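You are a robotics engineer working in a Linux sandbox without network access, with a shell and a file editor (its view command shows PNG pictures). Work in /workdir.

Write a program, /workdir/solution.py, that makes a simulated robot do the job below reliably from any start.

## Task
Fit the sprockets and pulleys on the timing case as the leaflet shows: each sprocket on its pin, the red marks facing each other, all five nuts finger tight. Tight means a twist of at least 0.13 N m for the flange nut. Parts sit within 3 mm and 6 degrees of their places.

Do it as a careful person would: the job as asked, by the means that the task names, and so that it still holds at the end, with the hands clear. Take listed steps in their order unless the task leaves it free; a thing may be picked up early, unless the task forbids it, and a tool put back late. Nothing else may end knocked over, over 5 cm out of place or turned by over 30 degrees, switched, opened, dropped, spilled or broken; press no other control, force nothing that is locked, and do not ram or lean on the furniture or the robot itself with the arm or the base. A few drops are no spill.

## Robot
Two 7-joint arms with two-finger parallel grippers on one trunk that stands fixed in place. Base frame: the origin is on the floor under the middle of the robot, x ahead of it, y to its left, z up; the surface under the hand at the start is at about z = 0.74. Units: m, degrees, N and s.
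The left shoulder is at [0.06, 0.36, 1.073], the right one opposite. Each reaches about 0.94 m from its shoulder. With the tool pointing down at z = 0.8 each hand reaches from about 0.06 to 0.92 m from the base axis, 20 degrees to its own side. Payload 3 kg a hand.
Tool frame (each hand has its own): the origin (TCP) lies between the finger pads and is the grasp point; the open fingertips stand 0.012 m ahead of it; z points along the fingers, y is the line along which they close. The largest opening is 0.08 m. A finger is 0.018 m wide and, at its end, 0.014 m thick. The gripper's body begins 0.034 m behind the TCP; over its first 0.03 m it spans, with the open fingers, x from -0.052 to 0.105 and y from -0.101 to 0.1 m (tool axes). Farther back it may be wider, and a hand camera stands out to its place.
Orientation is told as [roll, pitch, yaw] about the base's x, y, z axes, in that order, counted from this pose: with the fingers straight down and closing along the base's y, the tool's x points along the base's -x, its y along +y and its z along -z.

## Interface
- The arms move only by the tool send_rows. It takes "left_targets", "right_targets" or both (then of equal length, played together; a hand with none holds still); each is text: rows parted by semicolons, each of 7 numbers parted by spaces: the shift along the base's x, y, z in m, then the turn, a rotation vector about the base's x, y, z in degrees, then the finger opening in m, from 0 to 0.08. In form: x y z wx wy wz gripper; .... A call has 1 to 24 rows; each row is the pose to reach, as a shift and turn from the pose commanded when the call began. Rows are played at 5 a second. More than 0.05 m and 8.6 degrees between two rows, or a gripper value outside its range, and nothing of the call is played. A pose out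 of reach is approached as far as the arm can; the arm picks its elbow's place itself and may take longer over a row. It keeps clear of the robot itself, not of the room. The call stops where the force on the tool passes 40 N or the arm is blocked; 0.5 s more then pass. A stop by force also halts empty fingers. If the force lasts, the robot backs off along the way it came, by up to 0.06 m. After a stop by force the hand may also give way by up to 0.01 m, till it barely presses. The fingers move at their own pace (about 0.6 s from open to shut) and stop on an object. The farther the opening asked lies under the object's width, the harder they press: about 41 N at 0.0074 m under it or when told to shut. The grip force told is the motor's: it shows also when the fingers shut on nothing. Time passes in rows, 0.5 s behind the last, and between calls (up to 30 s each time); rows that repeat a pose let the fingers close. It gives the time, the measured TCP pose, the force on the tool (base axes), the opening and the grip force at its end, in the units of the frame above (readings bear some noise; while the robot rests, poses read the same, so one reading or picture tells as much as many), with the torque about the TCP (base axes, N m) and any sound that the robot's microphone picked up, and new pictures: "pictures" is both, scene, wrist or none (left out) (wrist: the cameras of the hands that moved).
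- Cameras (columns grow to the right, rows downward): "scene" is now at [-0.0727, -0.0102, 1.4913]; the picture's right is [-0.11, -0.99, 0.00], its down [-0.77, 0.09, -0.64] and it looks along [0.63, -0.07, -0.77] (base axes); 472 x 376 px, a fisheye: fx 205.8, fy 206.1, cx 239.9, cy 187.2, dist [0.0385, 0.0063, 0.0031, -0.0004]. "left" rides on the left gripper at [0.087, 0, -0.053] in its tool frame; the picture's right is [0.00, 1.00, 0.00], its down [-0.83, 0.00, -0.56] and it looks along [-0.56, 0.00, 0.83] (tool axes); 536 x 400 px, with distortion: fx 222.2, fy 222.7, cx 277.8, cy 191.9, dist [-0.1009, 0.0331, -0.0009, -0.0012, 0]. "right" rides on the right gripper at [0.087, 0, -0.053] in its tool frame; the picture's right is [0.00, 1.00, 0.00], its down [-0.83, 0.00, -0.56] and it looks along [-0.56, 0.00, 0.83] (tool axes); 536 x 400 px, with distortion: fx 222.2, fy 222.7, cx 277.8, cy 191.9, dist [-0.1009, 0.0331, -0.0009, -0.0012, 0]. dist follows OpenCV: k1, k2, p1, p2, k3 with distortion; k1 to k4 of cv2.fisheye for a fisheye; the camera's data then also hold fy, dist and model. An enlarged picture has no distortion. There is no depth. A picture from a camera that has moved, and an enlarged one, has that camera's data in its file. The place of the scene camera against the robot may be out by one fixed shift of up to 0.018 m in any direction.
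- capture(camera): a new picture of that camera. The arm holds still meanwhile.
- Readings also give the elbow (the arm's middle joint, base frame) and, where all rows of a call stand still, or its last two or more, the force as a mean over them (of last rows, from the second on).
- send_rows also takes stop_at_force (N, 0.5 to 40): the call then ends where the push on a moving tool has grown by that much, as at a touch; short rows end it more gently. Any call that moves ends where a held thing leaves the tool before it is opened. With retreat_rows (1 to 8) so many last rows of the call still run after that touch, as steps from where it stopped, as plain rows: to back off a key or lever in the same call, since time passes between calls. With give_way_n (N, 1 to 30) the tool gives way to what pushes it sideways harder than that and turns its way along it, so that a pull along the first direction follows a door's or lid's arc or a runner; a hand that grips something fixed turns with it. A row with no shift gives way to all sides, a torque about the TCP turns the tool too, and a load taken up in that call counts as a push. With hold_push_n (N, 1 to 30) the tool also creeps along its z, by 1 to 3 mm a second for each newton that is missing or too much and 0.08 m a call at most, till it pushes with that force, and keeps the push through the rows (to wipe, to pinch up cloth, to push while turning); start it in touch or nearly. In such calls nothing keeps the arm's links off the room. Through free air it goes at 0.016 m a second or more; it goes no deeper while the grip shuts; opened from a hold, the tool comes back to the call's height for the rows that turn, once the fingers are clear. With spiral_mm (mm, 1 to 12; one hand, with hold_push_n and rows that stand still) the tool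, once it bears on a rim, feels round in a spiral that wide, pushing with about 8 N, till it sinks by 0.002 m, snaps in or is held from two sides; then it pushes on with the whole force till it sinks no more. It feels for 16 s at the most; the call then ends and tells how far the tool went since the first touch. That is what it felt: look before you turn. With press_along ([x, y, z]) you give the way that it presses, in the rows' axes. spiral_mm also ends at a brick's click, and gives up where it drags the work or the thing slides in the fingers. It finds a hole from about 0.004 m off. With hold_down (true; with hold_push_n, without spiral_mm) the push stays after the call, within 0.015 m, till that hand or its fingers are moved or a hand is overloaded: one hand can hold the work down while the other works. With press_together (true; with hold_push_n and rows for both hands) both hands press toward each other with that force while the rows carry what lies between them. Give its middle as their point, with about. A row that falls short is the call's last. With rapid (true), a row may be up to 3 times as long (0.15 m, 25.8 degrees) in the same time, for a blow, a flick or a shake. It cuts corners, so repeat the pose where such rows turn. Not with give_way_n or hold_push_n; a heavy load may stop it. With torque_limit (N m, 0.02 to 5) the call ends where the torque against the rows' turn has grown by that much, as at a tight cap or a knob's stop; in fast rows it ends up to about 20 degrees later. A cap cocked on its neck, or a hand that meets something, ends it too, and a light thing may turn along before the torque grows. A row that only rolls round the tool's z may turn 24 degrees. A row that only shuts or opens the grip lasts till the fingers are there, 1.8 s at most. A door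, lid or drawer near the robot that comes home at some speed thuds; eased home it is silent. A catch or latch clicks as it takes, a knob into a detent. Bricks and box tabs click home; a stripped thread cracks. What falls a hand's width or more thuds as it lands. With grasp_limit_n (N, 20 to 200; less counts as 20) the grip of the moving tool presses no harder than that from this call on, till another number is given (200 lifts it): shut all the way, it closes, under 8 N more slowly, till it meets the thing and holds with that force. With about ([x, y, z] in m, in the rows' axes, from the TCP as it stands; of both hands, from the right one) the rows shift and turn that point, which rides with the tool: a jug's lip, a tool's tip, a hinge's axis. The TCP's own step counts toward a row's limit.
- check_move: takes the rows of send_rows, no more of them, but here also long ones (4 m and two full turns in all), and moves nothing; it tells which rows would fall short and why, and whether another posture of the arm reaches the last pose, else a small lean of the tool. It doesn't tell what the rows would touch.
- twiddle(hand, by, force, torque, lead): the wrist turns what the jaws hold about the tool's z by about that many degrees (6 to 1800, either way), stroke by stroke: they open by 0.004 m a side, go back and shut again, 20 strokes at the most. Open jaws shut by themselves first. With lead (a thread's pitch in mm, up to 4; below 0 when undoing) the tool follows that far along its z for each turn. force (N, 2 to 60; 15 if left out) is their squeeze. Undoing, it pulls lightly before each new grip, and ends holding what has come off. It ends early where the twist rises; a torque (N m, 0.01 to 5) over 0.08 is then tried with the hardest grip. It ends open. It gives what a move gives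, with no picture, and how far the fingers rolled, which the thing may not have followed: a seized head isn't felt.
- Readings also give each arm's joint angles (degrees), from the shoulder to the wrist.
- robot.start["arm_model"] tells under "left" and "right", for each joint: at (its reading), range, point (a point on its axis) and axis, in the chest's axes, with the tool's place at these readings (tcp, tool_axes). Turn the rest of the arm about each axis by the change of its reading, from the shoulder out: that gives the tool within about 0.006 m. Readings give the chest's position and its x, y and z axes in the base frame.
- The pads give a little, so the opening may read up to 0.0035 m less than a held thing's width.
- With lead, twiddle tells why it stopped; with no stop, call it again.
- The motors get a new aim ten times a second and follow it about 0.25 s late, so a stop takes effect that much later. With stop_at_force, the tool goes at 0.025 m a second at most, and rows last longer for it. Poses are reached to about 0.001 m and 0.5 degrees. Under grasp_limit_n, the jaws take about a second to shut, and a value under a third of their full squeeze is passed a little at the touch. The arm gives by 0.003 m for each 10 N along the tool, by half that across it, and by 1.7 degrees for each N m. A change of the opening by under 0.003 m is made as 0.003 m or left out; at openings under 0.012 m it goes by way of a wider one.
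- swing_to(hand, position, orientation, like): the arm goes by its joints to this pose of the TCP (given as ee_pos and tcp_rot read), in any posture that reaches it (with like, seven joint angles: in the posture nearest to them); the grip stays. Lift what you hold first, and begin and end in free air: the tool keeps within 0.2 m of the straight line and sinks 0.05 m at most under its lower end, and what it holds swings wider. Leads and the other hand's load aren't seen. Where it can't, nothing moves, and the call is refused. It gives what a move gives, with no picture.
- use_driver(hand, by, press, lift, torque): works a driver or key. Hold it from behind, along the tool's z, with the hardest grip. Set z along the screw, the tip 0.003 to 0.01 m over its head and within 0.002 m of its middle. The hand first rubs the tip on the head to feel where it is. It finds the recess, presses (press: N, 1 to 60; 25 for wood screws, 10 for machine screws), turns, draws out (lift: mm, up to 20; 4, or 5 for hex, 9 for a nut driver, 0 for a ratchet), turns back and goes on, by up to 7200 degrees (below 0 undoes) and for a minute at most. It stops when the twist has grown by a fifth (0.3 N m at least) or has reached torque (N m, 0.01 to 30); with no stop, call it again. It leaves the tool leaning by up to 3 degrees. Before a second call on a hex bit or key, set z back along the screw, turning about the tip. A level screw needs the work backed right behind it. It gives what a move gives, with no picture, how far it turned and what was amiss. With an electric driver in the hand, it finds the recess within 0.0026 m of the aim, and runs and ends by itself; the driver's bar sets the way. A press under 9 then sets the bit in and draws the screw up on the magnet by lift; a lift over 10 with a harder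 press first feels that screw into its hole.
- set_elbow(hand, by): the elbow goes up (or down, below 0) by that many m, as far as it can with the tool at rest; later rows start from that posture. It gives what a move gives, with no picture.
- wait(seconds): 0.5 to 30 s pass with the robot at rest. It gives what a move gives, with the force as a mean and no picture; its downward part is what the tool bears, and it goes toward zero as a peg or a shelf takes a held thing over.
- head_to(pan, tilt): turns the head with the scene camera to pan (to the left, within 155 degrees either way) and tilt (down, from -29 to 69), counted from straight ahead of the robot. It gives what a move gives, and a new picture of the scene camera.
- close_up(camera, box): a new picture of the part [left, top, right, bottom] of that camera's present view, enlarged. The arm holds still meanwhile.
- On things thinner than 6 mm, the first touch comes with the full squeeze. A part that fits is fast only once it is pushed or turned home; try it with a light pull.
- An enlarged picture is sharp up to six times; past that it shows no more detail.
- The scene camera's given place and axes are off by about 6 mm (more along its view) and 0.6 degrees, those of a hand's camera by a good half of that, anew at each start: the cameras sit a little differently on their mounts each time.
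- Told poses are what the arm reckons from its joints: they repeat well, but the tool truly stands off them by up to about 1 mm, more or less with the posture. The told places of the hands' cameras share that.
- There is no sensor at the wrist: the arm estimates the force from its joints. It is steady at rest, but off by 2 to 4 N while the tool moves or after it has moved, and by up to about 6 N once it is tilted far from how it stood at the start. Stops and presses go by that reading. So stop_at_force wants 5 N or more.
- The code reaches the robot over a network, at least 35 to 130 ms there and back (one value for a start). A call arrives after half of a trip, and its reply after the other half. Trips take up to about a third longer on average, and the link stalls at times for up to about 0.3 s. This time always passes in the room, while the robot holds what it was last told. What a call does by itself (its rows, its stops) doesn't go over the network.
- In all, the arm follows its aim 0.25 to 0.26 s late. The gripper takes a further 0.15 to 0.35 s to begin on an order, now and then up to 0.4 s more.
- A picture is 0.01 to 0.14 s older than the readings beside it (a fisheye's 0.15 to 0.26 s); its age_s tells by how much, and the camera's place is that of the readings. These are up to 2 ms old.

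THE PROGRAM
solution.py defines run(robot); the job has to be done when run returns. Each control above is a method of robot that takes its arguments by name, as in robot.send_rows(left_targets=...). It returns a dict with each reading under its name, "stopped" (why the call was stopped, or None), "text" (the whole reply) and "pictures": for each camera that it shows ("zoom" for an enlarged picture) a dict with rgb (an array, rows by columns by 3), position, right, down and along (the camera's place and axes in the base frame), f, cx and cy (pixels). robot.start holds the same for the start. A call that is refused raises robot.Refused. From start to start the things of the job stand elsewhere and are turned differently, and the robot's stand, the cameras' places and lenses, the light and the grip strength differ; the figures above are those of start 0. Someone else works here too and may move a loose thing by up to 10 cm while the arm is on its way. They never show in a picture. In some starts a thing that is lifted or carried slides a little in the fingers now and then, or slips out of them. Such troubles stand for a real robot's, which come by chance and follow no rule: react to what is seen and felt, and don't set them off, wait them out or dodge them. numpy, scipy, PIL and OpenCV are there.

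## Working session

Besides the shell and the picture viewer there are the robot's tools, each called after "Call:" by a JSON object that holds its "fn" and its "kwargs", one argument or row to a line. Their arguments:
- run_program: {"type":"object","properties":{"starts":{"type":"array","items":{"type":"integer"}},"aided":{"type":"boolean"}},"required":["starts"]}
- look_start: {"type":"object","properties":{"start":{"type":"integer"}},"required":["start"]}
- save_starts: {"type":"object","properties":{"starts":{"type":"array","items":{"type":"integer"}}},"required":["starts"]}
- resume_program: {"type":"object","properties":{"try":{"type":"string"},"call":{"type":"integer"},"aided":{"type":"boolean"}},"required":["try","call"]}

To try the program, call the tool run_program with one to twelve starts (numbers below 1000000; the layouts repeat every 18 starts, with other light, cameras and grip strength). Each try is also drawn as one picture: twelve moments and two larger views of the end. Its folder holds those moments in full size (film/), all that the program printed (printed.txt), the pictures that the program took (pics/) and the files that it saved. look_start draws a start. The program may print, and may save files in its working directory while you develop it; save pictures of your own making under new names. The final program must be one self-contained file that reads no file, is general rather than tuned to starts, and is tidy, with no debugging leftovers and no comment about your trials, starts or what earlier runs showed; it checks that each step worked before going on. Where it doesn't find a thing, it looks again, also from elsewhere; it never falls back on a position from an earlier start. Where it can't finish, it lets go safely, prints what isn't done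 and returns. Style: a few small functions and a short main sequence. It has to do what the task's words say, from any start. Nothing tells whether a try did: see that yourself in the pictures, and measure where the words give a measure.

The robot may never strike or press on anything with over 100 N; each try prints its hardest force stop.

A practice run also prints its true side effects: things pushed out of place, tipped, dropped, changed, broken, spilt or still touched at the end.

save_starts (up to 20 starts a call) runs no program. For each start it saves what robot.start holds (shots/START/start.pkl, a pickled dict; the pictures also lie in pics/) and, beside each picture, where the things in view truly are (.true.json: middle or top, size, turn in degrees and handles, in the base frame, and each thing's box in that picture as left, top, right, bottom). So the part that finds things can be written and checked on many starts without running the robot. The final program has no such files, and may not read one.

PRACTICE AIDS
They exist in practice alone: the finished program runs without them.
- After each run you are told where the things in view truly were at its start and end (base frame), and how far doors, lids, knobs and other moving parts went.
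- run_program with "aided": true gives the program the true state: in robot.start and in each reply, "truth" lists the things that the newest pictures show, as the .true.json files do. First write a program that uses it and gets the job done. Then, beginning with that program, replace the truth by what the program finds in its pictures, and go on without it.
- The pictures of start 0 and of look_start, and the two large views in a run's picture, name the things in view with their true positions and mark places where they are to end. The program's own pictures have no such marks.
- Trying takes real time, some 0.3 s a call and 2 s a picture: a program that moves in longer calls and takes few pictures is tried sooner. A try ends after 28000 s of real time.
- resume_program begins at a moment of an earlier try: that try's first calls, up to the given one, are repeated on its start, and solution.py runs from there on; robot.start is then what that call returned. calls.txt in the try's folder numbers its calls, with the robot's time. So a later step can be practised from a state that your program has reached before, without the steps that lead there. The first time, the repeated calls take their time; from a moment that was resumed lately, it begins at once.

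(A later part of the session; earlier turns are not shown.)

Call:
{"fn": "run_program", "kwargs": {
  "starts": [247,244,245,233,231,246,239,237,234,232]
}}

```text
start 247: the program ran to its end; ended at 212 s after 113 calls; force stops 0; side effects: none; picture: runs/047_start247/film.png
truly, at the start (base frame, m): drive pin middle [0.528, 0.113, 0.752], turned 74.0 degrees; cam sprocket middle [0.428, 0.239, 0.755], turned -163.0 degrees; sprocket washer middle [0.681, 0.402, 0.756], turned -87.0 degrees; drive pin middle [0.555, 0.268, 0.752], turned 180.0 degrees; cam sprocket middle [0.806, 0.421, 0.755], turned 119.0 degrees; sprocket washer middle [0.684, 0.346, 0.756], turned -87.0 degrees; crank sprocket middle [0.618, -0.118, 0.753], turned 67.0 degrees; belt guide middle [0.779, -0.284, 0.756], turned -91.0 degrees; idler pulley middle [0.697, -0.406, 0.753], turned 107.0 degrees; tensioner pulley middle [0.436, -0.243, 0.753], turned 83.0 degrees; flange nut middle [0.868, -0.176, 0.746], turned 90.0 degrees; flange nut middle [0.488, -0.025, 0.746], turned -81.0 degrees; flange nut middle [0.665, -0.179, 0.746], turned 105.0 degrees; flange nut middle [0.649, -0.275, 0.746], turned 49.0 degrees; flange nut middle [0.789, -0.17, 0.746], turned -32.0 degrees; washer rest middle [0.682, 0.374, 0.747], turned -87.0 degrees
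truly, at the end (base frame, m): drive pin middle [0.528, 0.113, 0.752], turned 74.0 degrees; cam sprocket middle [0.428, 0.239, 0.755], turned -163.0 degrees; sprocket washer middle [0.681, 0.402, 0.756], turned -87.0 degrees; drive pin middle [0.555, 0.268, 0.752], turned 180.0 degrees; cam sprocket middle [0.806, 0.421, 0.755], turned 119.0 degrees; sprocket washer middle [0.684, 0.346, 0.756], turned -87.0 degrees; crank sprocket middle [0.618, -0.118, 0.753], turned 67.0 degrees; belt guide middle [0.779, -0.284, 0.756], turned -91.0 degrees; idler pulley middle [0.697, -0.406, 0.753], turned 107.0 degrees; tensioner pulley middle [0.436, -0.243, 0.753], turned 83.0 degrees; flange nut middle [0.868, -0.176, 0.746], turned 90.0 degrees; flange nut middle [0.488, -0.025, 0.746], turned -81.0 degrees; flange nut middle [0.665, -0.179, 0.746], turned 105.0 degrees; flange nut middle [0.649, -0.275, 0.746], turned 49.0 degrees; flange nut middle [0.789, -0.17, 0.746], turned -32.0 degrees; pin rack middle [0.6, 0.445, 0.748], turned -90.0 degrees
[array([6.59060030e+02, 1.63006785e+02, 7.40780297e+02, 2.46070549e-01,
       0.00000000e+00]), array([6.61131824e+02, 1.65014464e+02, 7.40498273e+02, 6.84791755e-01,
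       0.00000000e+00])]

start 244: the program ran to its end; ended at 215 s after 113 calls; force stops 0; side effects: none; picture: runs/047_start244/film.png
truly, at the start (base frame, m): drive pin middle [0.806, 0.434, 0.752], turned 31.0 degrees; cam sprocket middle [0.475, 0.218, 0.755], turned -60.0 degrees; sprocket washer middle [0.725, 0.487, 0.756], turned -68.0 degrees; drive pin middle [0.555, 0.35, 0.752], turned -111.0 degrees; cam sprocket middle [0.66, 0.323, 0.755], turned -83.0 degrees; sprocket washer middle [0.746, 0.435, 0.756], turned -68.0 degrees; crank sprocket middle [0.526, -0.221, 0.753], turned 108.0 degrees; belt guide middle [0.744, -0.279, 0.756], turned -122.0 degrees; idler pulley middle [0.46, -0.023, 0.753], turned -143.0 degrees; tensioner pulley middle [0.638, -0.462, 0.753], turned -77.0 degrees; flange nut middle [0.785, 0.02, 0.746], turned 40.0 degrees; flange nut middle [0.453, -0.235, 0.746], turned 127.0 degrees; flange nut middle [0.53, -0.025, 0.746], turned -168.0 degrees; flange nut middle [0.611, -0.202, 0.746], turned 81.0 degrees; flange nut middle [0.739, -0.145, 0.746], turned 21.0 degrees; pin rack middle [0.6, 0.445, 0.748], turned -90.0 degrees
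truly, at the end (base frame, m): drive pin middle [0.806, 0.434, 0.752], turned 31.0 degrees; cam sprocket middle [0.475, 0.218, 0.755], turned -60.0 degrees; sprocket washer middle [0.725, 0.487, 0.756], turned -68.0 degrees; drive pin middle [0.555, 0.35, 0.752], turned -111.0 degrees; cam sprocket middle [0.66, 0.323, 0.755], turned -83.0 degrees; sprocket washer middle [0.746, 0.435, 0.756], turned -68.0 degrees; crank sprocket middle [0.526, -0.221, 0.753], turned 108.0 degrees; belt guide middle [0.744, -0.279, 0.756], turned -122.0 degrees; idler pulley middle [0.46, -0.023, 0.753], turned -143.0 degrees; tensioner pulley middle [0.638, -0.462, 0.753], turned -77.0 degrees; flange nut middle [0.785, 0.02, 0.746], turned 40.0 degrees; flange nut middle [0.453, -0.235, 0.746], turned 127.0 degrees; flange nut middle [0.53, -0.025, 0.746], turned -168.0 degrees; flange nut middle [0.611, -0.202, 0.746], turned 81.0 degrees; flange nut middle [0.739, -0.145, 0.746], turned 21.0 degrees; pin rack middle [0.6, 0.445, 0.748], turned -90.0 degrees
[array([6.57999069e+02, 1.65873698e+02, 7.40448528e+02, 3.68839682e-01,
       0.00000000e+00]), array([6.60863580e+02, 1.65125152e+02, 7.40745491e+02, 1.47310433e-01,
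       0.00000000e+00])]

start 245: the program ran to its end; ended at 215 s after 116 calls; force stops 0; side effects: none; picture: runs/047_start245/film.png
truly, at the start (base frame, m): drive pin middle [0.658, 0.36, 0.752], turned -158.0 degrees; cam sprocket middle [0.357, 0.282, 0.755], turned -58.0 degrees; sprocket washer middle [0.668, 0.508, 0.756], turned -69.0 degrees; drive pin middle [0.751, 0.254, 0.752], turned 175.0 degrees; cam sprocket middle [0.577, 0.314, 0.755], turned -97.0 degrees; sprocket washer middle [0.687, 0.456, 0.756], turned -69.0 degrees; crank sprocket middle [0.529, -0.063, 0.753], turned 20.0 degrees; belt guide middle [0.715, -0.25, 0.756], turned -102.0 degrees; idler pulley middle [0.62, -0.226, 0.753], turned -111.0 degrees; tensioner pulley middle [0.383, -0.133, 0.753], turned -155.0 degrees; flange nut middle [0.41, -0.029, 0.746], turned -169.0 degrees; flange nut middle [0.546, -0.284, 0.746], turned 89.0 degrees; flange nut middle [0.748, -0.349, 0.746], turned -127.0 degrees; flange nut middle [0.651, -0.145, 0.746], turned 7.0 degrees; flange nut middle [0.908, -0.189, 0.746], turned -133.0 degrees; guide rest middle [0.715, -0.25, 0.747], turned -102.0 degrees
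truly, at the end (base frame, m): drive pin middle [0.658, 0.36, 0.752], turned -158.0 degrees; cam sprocket middle [0.357, 0.282, 0.755], turned -58.0 degrees; sprocket washer middle [0.668, 0.508, 0.756], turned -69.0 degrees; drive pin middle [0.751, 0.254, 0.752], turned 175.0 degrees; cam sprocket middle [0.577, 0.314, 0.755], turned -97.0 degrees; sprocket washer middle [0.687, 0.456, 0.756], turned -69.0 degrees; crank sprocket middle [0.529, -0.063, 0.753], turned 20.0 degrees; belt guide middle [0.715, -0.25, 0.756], turned -102.0 degrees; idler pulley middle [0.62, -0.226, 0.753], turned -111.0 degrees; tensioner pulley middle [0.383, -0.133, 0.753], turned -155.0 degrees; flange nut middle [0.41, -0.029, 0.746], turned -169.0 degrees; flange nut middle [0.546, -0.284, 0.746], turned 89.0 degrees; flange nut middle [0.748, -0.349, 0.746], turned -127.0 degrees; flange nut middle [0.651, -0.145, 0.746], turned 7.0 degrees; pin rack middle [0.55, 0.445, 0.748], turned -90.0 degrees
[array([6.10276503e+02, 1.62461075e+02, 7.41136980e+02, 6.42521560e-02,
       0.00000000e+00]), array([ 6.08877005e+02,  1.63412532e+02,  7.39562322e+02, -1.29945296e-02,
        0.00000000e+00])]

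start 233: the program ran to its end; ended at 220 s after 115 calls; force stops 0; side effects: none; picture: runs/047_start233/film.png
truly, at the start (base frame, m): drive pin middle [0.612, 0.426, 0.752], turned -122.0 degrees; cam sprocket middle [0.473, 0.224, 0.755], turned 90.0 degrees; sprocket washer middle [0.745, 0.414, 0.756], turned -96.0 degrees; drive pin middle [0.74, 0.533, 0.752], turned -93.0 degrees; cam sprocket middle [0.7, 0.227, 0.755], turned -56.0 degrees; sprocket washer middle [0.739, 0.359, 0.756], turned -96.0 degrees; crank sprocket middle [0.631, -0.221, 0.753], turned -13.0 degrees; belt guide middle [0.729, -0.387, 0.756], turned -95.0 degrees; idler pulley middle [0.543, -0.353, 0.753], turned 67.0 degrees; tensioner pulley middle [0.912, -0.291, 0.753], turned -59.0 degrees; flange nut middle [0.689, -0.158, 0.746], turned 175.0 degrees; flange nut middle [0.492, -0.091, 0.746], turned -162.0 degrees; flange nut middle [0.724, -0.494, 0.746], turned 120.0 degrees; flange nut middle [0.731, 0.002, 0.746], turned 77.0 degrees; flange nut middle [0.61, -0.312, 0.746], turned -87.0 degrees; guide rest middle [0.729, -0.387, 0.747], turned -95.0 degrees
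truly, at the end (base frame, m): drive pin middle [0.612, 0.426, 0.752], turned -122.0 degrees; cam sprocket middle [0.473, 0.224, 0.755], turned 90.0 degrees; sprocket washer middle [0.745, 0.414, 0.756], turned -96.0 degrees; drive pin middle [0.74, 0.533, 0.752], turned -93.0 degrees; cam sprocket middle [0.7, 0.227, 0.755], turned -56.0 degrees; sprocket washer middle [0.739, 0.359, 0.756], turned -96.0 degrees; crank sprocket middle [0.631, -0.221, 0.753], turned -13.0 degrees; belt guide middle [0.729, -0.387, 0.756], turned -95.0 degrees; idler pulley middle [0.543, -0.353, 0.753], turned 67.0 degrees; tensioner pulley middle [0.912, -0.291, 0.753], turned -59.0 degrees; flange nut middle [0.689, -0.158, 0.746], turned 175.0 degrees; flange nut middle [0.492, -0.091, 0.746], turned -162.0 degrees; flange nut middle [0.724, -0.494, 0.746], turned 120.0 degrees; flange nut middle [0.731, 0.002, 0.746], turned 77.0 degrees; flange nut middle [0.61, -0.312, 0.746], turned -87.0 degrees; pin rack middle [0.55, 0.395, 0.748], turned -90.0 degrees
[array([6.10583980e+02, 1.12732271e+02, 7.41463902e+02, 3.22397094e-01,
       0.00000000e+00]), array([6.08960441e+02, 1.13327303e+02, 7.39800083e+02, 7.07926247e-02,
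       0.00000000e+00])]

start 231: the program ran to its end; ended at 222 s after 115 calls; force stops 0; side effects: none; picture: runs/047_start231/film.png
truly, at the start (base frame, m): drive pin middle [0.616, 0.441, 0.752], turned 96.0 degrees; cam sprocket middle [0.497, 0.219, 0.755], turned 163.0 degrees; sprocket washer middle [0.674, 0.39, 0.756], turned -85.0 degrees; drive pin middle [0.807, 0.09, 0.752], turned -28.0 degrees; cam sprocket middle [0.798, 0.263, 0.755], turned -94.0 degrees; sprocket washer middle [0.679, 0.334, 0.756], turned -85.0 degrees; crank sprocket middle [0.773, -0.284, 0.753], turned -93.0 degrees; belt guide middle [0.882, -0.381, 0.756], turned -122.0 degrees; idler pulley middle [0.565, -0.26, 0.753], turned 73.0 degrees; tensioner pulley middle [0.655, -0.505, 0.753], turned 173.0 degrees; flange nut middle [0.609, -0.187, 0.746], turned 147.0 degrees; flange nut middle [0.71, -0.433, 0.746], turned -113.0 degrees; flange nut middle [0.656, -0.392, 0.746], turned -14.0 degrees; flange nut middle [0.497, -0.146, 0.746], turned 101.0 degrees; flange nut middle [0.611, -0.36, 0.746], turned 129.0 degrees; pin rack middle [0.6, 0.345, 0.748], turned -90.0 degrees
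truly, at the end (base frame, m): drive pin middle [0.616, 0.441, 0.752], turned 96.0 degrees; cam sprocket middle [0.497, 0.219, 0.755], turned 163.0 degrees; sprocket washer middle [0.674, 0.39, 0.756], turned -85.0 degrees; drive pin middle [0.807, 0.09, 0.752], turned -28.0 degrees; cam sprocket middle [0.798, 0.263, 0.755], turned -94.0 degrees; sprocket washer middle [0.679, 0.334, 0.756], turned -85.0 degrees; crank sprocket middle [0.773, -0.284, 0.753], turned -93.0 degrees; belt guide middle [0.882, -0.381, 0.756], turned -122.0 degrees; idler pulley middle [0.565, -0.26, 0.753], turned 73.0 degrees; tensioner pulley middle [0.655, -0.505, 0.753], turned 173.0 degrees; flange nut middle [0.609, -0.187, 0.746], turned 147.0 degrees; flange nut middle [0.71, -0.433, 0.746], turned -113.0 degrees; flange nut middle [0.656, -0.392, 0.746], turned -14.0 degrees; flange nut middle [0.497, -0.146, 0.746], turned 101.0 degrees; flange nut middle [0.611, -0.36, 0.746], turned 129.0 degrees
[array([ 6.60939393e+02,  6.19712949e+01,  7.41323567e+02, -2.69469187e-01,
        0.00000000e+00]), array([6.58517961e+02, 6.28664516e+01, 7.40002186e+02, 2.83290256e-01,
       0.00000000e+00])]

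start 246: the program ran to its end; ended at 213 s after 114 calls; force stops 0; side effects: none; picture: runs/047_start246/film.png
truly, at the start (base frame, m): drive pin middle [0.549, 0.344, 0.752], turned -27.0 degrees; cam sprocket middle [0.484, 0.127, 0.755], turned -122.0 degrees; sprocket washer middle [0.774, 0.192, 0.756], turned -90.0 degrees; drive pin middle [0.901, 0.262, 0.752], turned 128.0 degrees; cam sprocket middle [0.66, 0.127, 0.755], turned -88.0 degrees; sprocket washer middle [0.773, 0.136, 0.756], turned -90.0 degrees; crank sprocket middle [0.578, -0.33, 0.753], turned 133.0 degrees; belt guide middle [0.784, -0.491, 0.756], turned -106.0 degrees; idler pulley middle [0.498, -0.224, 0.753], turned -53.0 degrees; tensioner pulley middle [0.92, -0.421, 0.753], turned 47.0 degrees; flange nut middle [0.723, -0.364, 0.746], turned 180.0 degrees; flange nut middle [0.699, -0.308, 0.746], turned 87.0 degrees; flange nut middle [0.768, -0.378, 0.746], turned -32.0 degrees; flange nut middle [0.7, -0.596, 0.746], turned 87.0 degrees; flange nut middle [0.595, -0.427, 0.746], turned -152.0 degrees; pin rack middle [0.6, 0.245, 0.748], turned -90.0 degrees
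truly, at the end (base frame, m): drive pin middle [0.549, 0.344, 0.752], turned -27.0 degrees; cam sprocket middle [0.484, 0.127, 0.755], turned -122.0 degrees; sprocket washer middle [0.774, 0.192, 0.756], turned -90.0 degrees; drive pin middle [0.901, 0.262, 0.752], turned 128.0 degrees; cam sprocket middle [0.66, 0.127, 0.755], turned -88.0 degrees; sprocket washer middle [0.773, 0.136, 0.756], turned -90.0 degrees; crank sprocket middle [0.578, -0.33, 0.753], turned 133.0 degrees; belt guide middle [0.784, -0.491, 0.756], turned -106.0 degrees; idler pulley middle [0.498, -0.224, 0.753], turned -53.0 degrees; tensioner pulley middle [0.92, -0.421, 0.753], turned 47.0 degrees; flange nut middle [0.723, -0.364, 0.746], turned 180.0 degrees; flange nut middle [0.699, -0.308, 0.746], turned 87.0 degrees; flange nut middle [0.768, -0.378, 0.746], turned -32.0 degrees; flange nut middle [0.7, -0.596, 0.746], turned 87.0 degrees; flange nut middle [0.595, -0.427, 0.746], turned -152.0 degrees
[array([ 6.61020623e+02, -3.70992703e+01,  7.41199607e+02, -1.72468763e-01,
        0.00000000e+00]), array([ 6.59186750e+02, -3.82322172e+01,  7.39060599e+02, -1.29479760e-01,
        0.00000000e+00])]

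start 239: the program ran to its end; ended at 219 s after 114 calls; force stops 0; side effects: none; picture: runs/047_start239/film.png
truly, at the start (base frame, m): cam sprocket middle [0.529, 0.22, 0.755], turned -13.0 degrees; sprocket washer middle [0.668, 0.382, 0.756], turned -101.0 degrees; drive pin middle [0.655, 0.166, 0.752], turned -2.0 degrees; cam sprocket middle [0.809, 0.388, 0.755], turned 31.0 degrees; sprocket washer middle [0.657, 0.327, 0.756], turned -101.0 degrees; crank sprocket middle [0.544, -0.201, 0.753], turned -141.0 degrees; belt guide middle [0.706, -0.422, 0.756], turned -118.0 degrees; idler pulley middle [0.673, -0.283, 0.753], turned -6.0 degrees; tensioner pulley middle [0.682, -0.198, 0.753], turned 173.0 degrees; flange nut middle [0.454, -0.124, 0.746], turned 50.0 degrees; flange nut middle [0.415, -0.373, 0.746], turned 95.0 degrees; flange nut middle [0.619, -0.506, 0.746], turned -67.0 degrees; flange nut middle [0.806, -0.336, 0.746], turned -175.0 degrees; flange nut middle [0.807, -0.239, 0.746], turned -111.0 degrees; timing leaflet middle [0.871, 0.02, 0.873], turned -92.0 degrees; guide rest middle [0.706, -0.422, 0.747], turned -118.0 degrees
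truly, at the end (base frame, m): cam sprocket middle [0.529, 0.22, 0.755], turned -13.0 degrees; sprocket washer middle [0.668, 0.382, 0.756], turned -101.0 degrees; drive pin middle [0.655, 0.166, 0.752], turned -2.0 degrees; cam sprocket middle [0.809, 0.388, 0.755], turned 31.0 degrees; sprocket washer middle [0.657, 0.327, 0.756], turned -101.0 degrees; crank sprocket middle [0.544, -0.201, 0.753], turned -141.0 degrees; belt guide middle [0.706, -0.422, 0.756], turned -118.0 degrees; idler pulley middle [0.673, -0.283, 0.753], turned -6.0 degrees; tensioner pulley middle [0.682, -0.198, 0.753], turned 173.0 degrees; flange nut middle [0.454, -0.124, 0.746], turned 50.0 degrees; flange nut middle [0.415, -0.373, 0.746], turned 95.0 degrees; flange nut middle [0.619, -0.506, 0.746], turned -67.0 degrees; flange nut middle [0.806, -0.336, 0.746], turned -175.0 degrees; flange nut middle [0.807, -0.239, 0.746], turned -111.0 degrees; pin rack middle [0.55, 0.345, 0.748], turned -90.0 degrees
[array([6.09088416e+02, 6.36451756e+01, 7.40525697e+02, 7.24623074e-03,
       0.00000000e+00]), array([ 6.10612066e+02,  6.34205984e+01,  7.38765428e+02, -2.08559819e-01,
        0.00000000e+00])]

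start 237: the program ran to its end; ended at 221 s after 116 calls; force stops 0; side effects: none; picture: runs/047_start237/film.png
truly, at the start (base frame, m): drive pin middle [0.36, 0.149, 0.752], turned 44.0 degrees; cam sprocket middle [0.471, 0.382, 0.755], turned 91.0 degrees; sprocket washer middle [0.642, 0.523, 0.756], turned -96.0 degrees; drive pin middle [0.807, 0.42, 0.752], turned 94.0 degrees; cam sprocket middle [0.642, 0.353, 0.755], turned -90.0 degrees; sprocket washer middle [0.635, 0.467, 0.756], turned -96.0 degrees; crank sprocket middle [0.593, -0.225, 0.753], turned 157.0 degrees; belt guide middle [0.782, -0.233, 0.756], turned -84.0 degrees; idler pulley middle [0.7, -0.004, 0.753], turned -51.0 degrees; tensioner pulley middle [0.418, 0.07, 0.753], turned -148.0 degrees; flange nut middle [0.589, -0.109, 0.746], turned -22.0 degrees; flange nut middle [0.448, -0.097, 0.746], turned 149.0 degrees; flange nut middle [0.514, -0.292, 0.746], turned -103.0 degrees; flange nut middle [0.486, 0.023, 0.746], turned -17.0 degrees; flange nut middle [0.706, -0.168, 0.746], turned -67.0 degrees; guide rest middle [0.782, -0.233, 0.747], turned -84.0 degrees
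truly, at the end (base frame, m): drive pin middle [0.36, 0.149, 0.752], turned 44.0 degrees; cam sprocket middle [0.471, 0.382, 0.755], turned 91.0 degrees; sprocket washer middle [0.642, 0.523, 0.756], turned -96.0 degrees; drive pin middle [0.807, 0.42, 0.752], turned 94.0 degrees; cam sprocket middle [0.642, 0.353, 0.755], turned -90.0 degrees; sprocket washer middle [0.635, 0.467, 0.756], turned -96.0 degrees; crank sprocket middle [0.593, -0.225, 0.753], turned 157.0 degrees; belt guide middle [0.782, -0.233, 0.756], turned -84.0 degrees; idler pulley middle [0.7, -0.004, 0.753], turned -51.0 degrees; tensioner pulley middle [0.418, 0.07, 0.753], turned -148.0 degrees; flange nut middle [0.589, -0.109, 0.746], turned -22.0 degrees; flange nut middle [0.448, -0.097, 0.746], turned 149.0 degrees; flange nut middle [0.514, -0.292, 0.746], turned -103.0 degrees; flange nut middle [0.486, 0.023, 0.746], turned -17.0 degrees; flange nut middle [0.706, -0.168, 0.746], turned -67.0 degrees; pin rack middle [0.55, 0.495, 0.748], turned -90.0 degrees
[array([ 6.10660700e+02,  2.13723848e+02,  7.40812386e+02, -1.48900898e-03,
        0.00000000e+00]), array([ 6.10084299e+02,  2.12202023e+02,  7.39756467e+02, -5.49268884e-02,
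        0.00000000e+00])]

start 234: the program ran to its end; ended at 220 s after 116 calls; force stops 0; side effects: none; picture: runs/047_start234/film.png
truly, at the start (base frame, m): drive pin middle [0.781, 0.14, 0.752], turned 49.0 degrees; cam sprocket middle [0.53, 0.13, 0.755], turned -122.0 degrees; sprocket washer middle [0.718, 0.338, 0.756], turned -86.0 degrees; drive pin middle [0.671, 0.192, 0.752], turned -4.0 degrees; cam sprocket middle [0.846, 0.302, 0.755], turned 172.0 degrees; sprocket washer middle [0.722, 0.282, 0.756], turned -86.0 degrees; crank sprocket middle [0.699, -0.605, 0.753], turned -149.0 degrees; belt guide middle [0.935, -0.398, 0.756], turned -80.0 degrees; idler pulley middle [0.565, -0.293, 0.753], turned 177.0 degrees; tensioner pulley middle [0.812, -0.184, 0.753], turned -157.0 degrees; flange nut middle [0.746, -0.351, 0.746], turned 149.0 degrees; flange nut middle [0.649, -0.434, 0.746], turned -80.0 degrees; flange nut middle [0.765, -0.528, 0.746], turned -156.0 degrees; flange nut middle [0.843, -0.383, 0.746], turned 30.0 degrees; flange nut middle [0.637, -0.347, 0.746], turned -135.0 degrees; pin rack middle [0.65, 0.295, 0.748], turned -90.0 degrees
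truly, at the end (base frame, m): drive pin middle [0.781, 0.14, 0.752], turned 49.0 degrees; cam sprocket middle [0.53, 0.13, 0.755], turned -122.0 degrees; sprocket washer middle [0.718, 0.338, 0.756], turned -86.0 degrees; drive pin middle [0.671, 0.192, 0.752], turned -4.0 degrees; cam sprocket middle [0.846, 0.302, 0.755], turned 172.0 degrees; sprocket washer middle [0.722, 0.282, 0.756], turned -86.0 degrees; crank sprocket middle [0.699, -0.605, 0.753], turned -149.0 degrees; belt guide middle [0.935, -0.398, 0.756], turned -80.0 degrees; idler pulley middle [0.565, -0.293, 0.753], turned 177.0 degrees; tensioner pulley middle [0.812, -0.184, 0.753], turned -157.0 degrees; flange nut middle [0.746, -0.351, 0.746], turned 149.0 degrees; flange nut middle [0.649, -0.434, 0.746], turned -80.0 degrees; flange nut middle [0.765, -0.528, 0.746], turned -156.0 degrees; flange nut middle [0.843, -0.383, 0.746], turned 30.0 degrees; flange nut middle [0.637, -0.347, 0.746], turned -135.0 degrees
[array([ 7.09440747e+02,  1.34913274e+01,  7.40877565e+02, -6.66990104e-02,
        0.00000000e+00]), array([ 7.11054904e+02,  1.33750723e+01,  7.39963935e+02, -3.75355774e-01,
        0.00000000e+00])]

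start 232: the program ran to its end; ended at 243 s after 121 calls; force stops 0; side effects: none; picture: runs/047_start232/film.png
truly, at the start (base frame, m): drive pin middle [0.69, 0.276, 0.752], turned -86.0 degrees; cam sprocket middle [0.477, 0.299, 0.755], turned 118.0 degrees; sprocket washer middle [0.688, 0.516, 0.756], turned -103.0 degrees; drive pin middle [0.445, 0.438, 0.752], turned -21.0 degrees; cam sprocket middle [0.789, 0.378, 0.755], turned -5.0 degrees; sprocket washer middle [0.676, 0.461, 0.756], turned -103.0 degrees; crank sprocket middle [0.497, -0.209, 0.753], turned -163.0 degrees; belt guide middle [0.753, -0.185, 0.756], turned -63.0 degrees; idler pulley middle [0.766, -0.063, 0.753], turned -103.0 degrees; tensioner pulley middle [0.471, -0.038, 0.753], turned -3.0 degrees; flange nut middle [0.554, -0.103, 0.746], turned -171.0 degrees; flange nut middle [0.813, -0.416, 0.746], turned 145.0 degrees; flange nut middle [0.749, -0.315, 0.746], turned -106.0 degrees; flange nut middle [0.654, -0.203, 0.746], turned -75.0 degrees; flange nut middle [0.675, -0.403, 0.746], turned 44.0 degrees; guide rest middle [0.753, -0.185, 0.747], turned -63.0 degrees
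truly, at the end (base frame, m): drive pin middle [0.69, 0.276, 0.752], turned -86.0 degrees; cam sprocket middle [0.477, 0.299, 0.755], turned 118.0 degrees; sprocket washer middle [0.688, 0.516, 0.756], turned -103.0 degrees; drive pin middle [0.445, 0.438, 0.752], turned -21.0 degrees; cam sprocket middle [0.789, 0.378, 0.755], turned -5.0 degrees; sprocket washer middle [0.676, 0.461, 0.756], turned -103.0 degrees; crank sprocket middle [0.497, -0.209, 0.753], turned -163.0 degrees; belt guide middle [0.753, -0.185, 0.756], turned -63.0 degrees; idler pulley middle [0.766, -0.063, 0.753], turned -103.0 degrees; tensioner pulley middle [0.471, -0.038, 0.753], turned -3.0 degrees; flange nut middle [0.554, -0.103, 0.746], turned -171.0 degrees; flange nut middle [0.813, -0.416, 0.746], turned 145.0 degrees; flange nut middle [0.749, -0.315, 0.746], turned -106.0 degrees; flange nut middle [0.654, -0.203, 0.746], turned -75.0 degrees; flange nut middle [0.675, -0.403, 0.746], turned 44.0 degrees; pin rack middle [0.6, 0.445, 0.748], turned -90.0 degrees
[array([ 6.61470603e+02,  1.61221188e+02,  7.41925280e+02, -2.01928768e-01,
        0.00000000e+00]), array([6.59014129e+02, 1.62321274e+02, 7.40063611e+02, 2.92663018e-02,
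       0.00000000e+00])]
```

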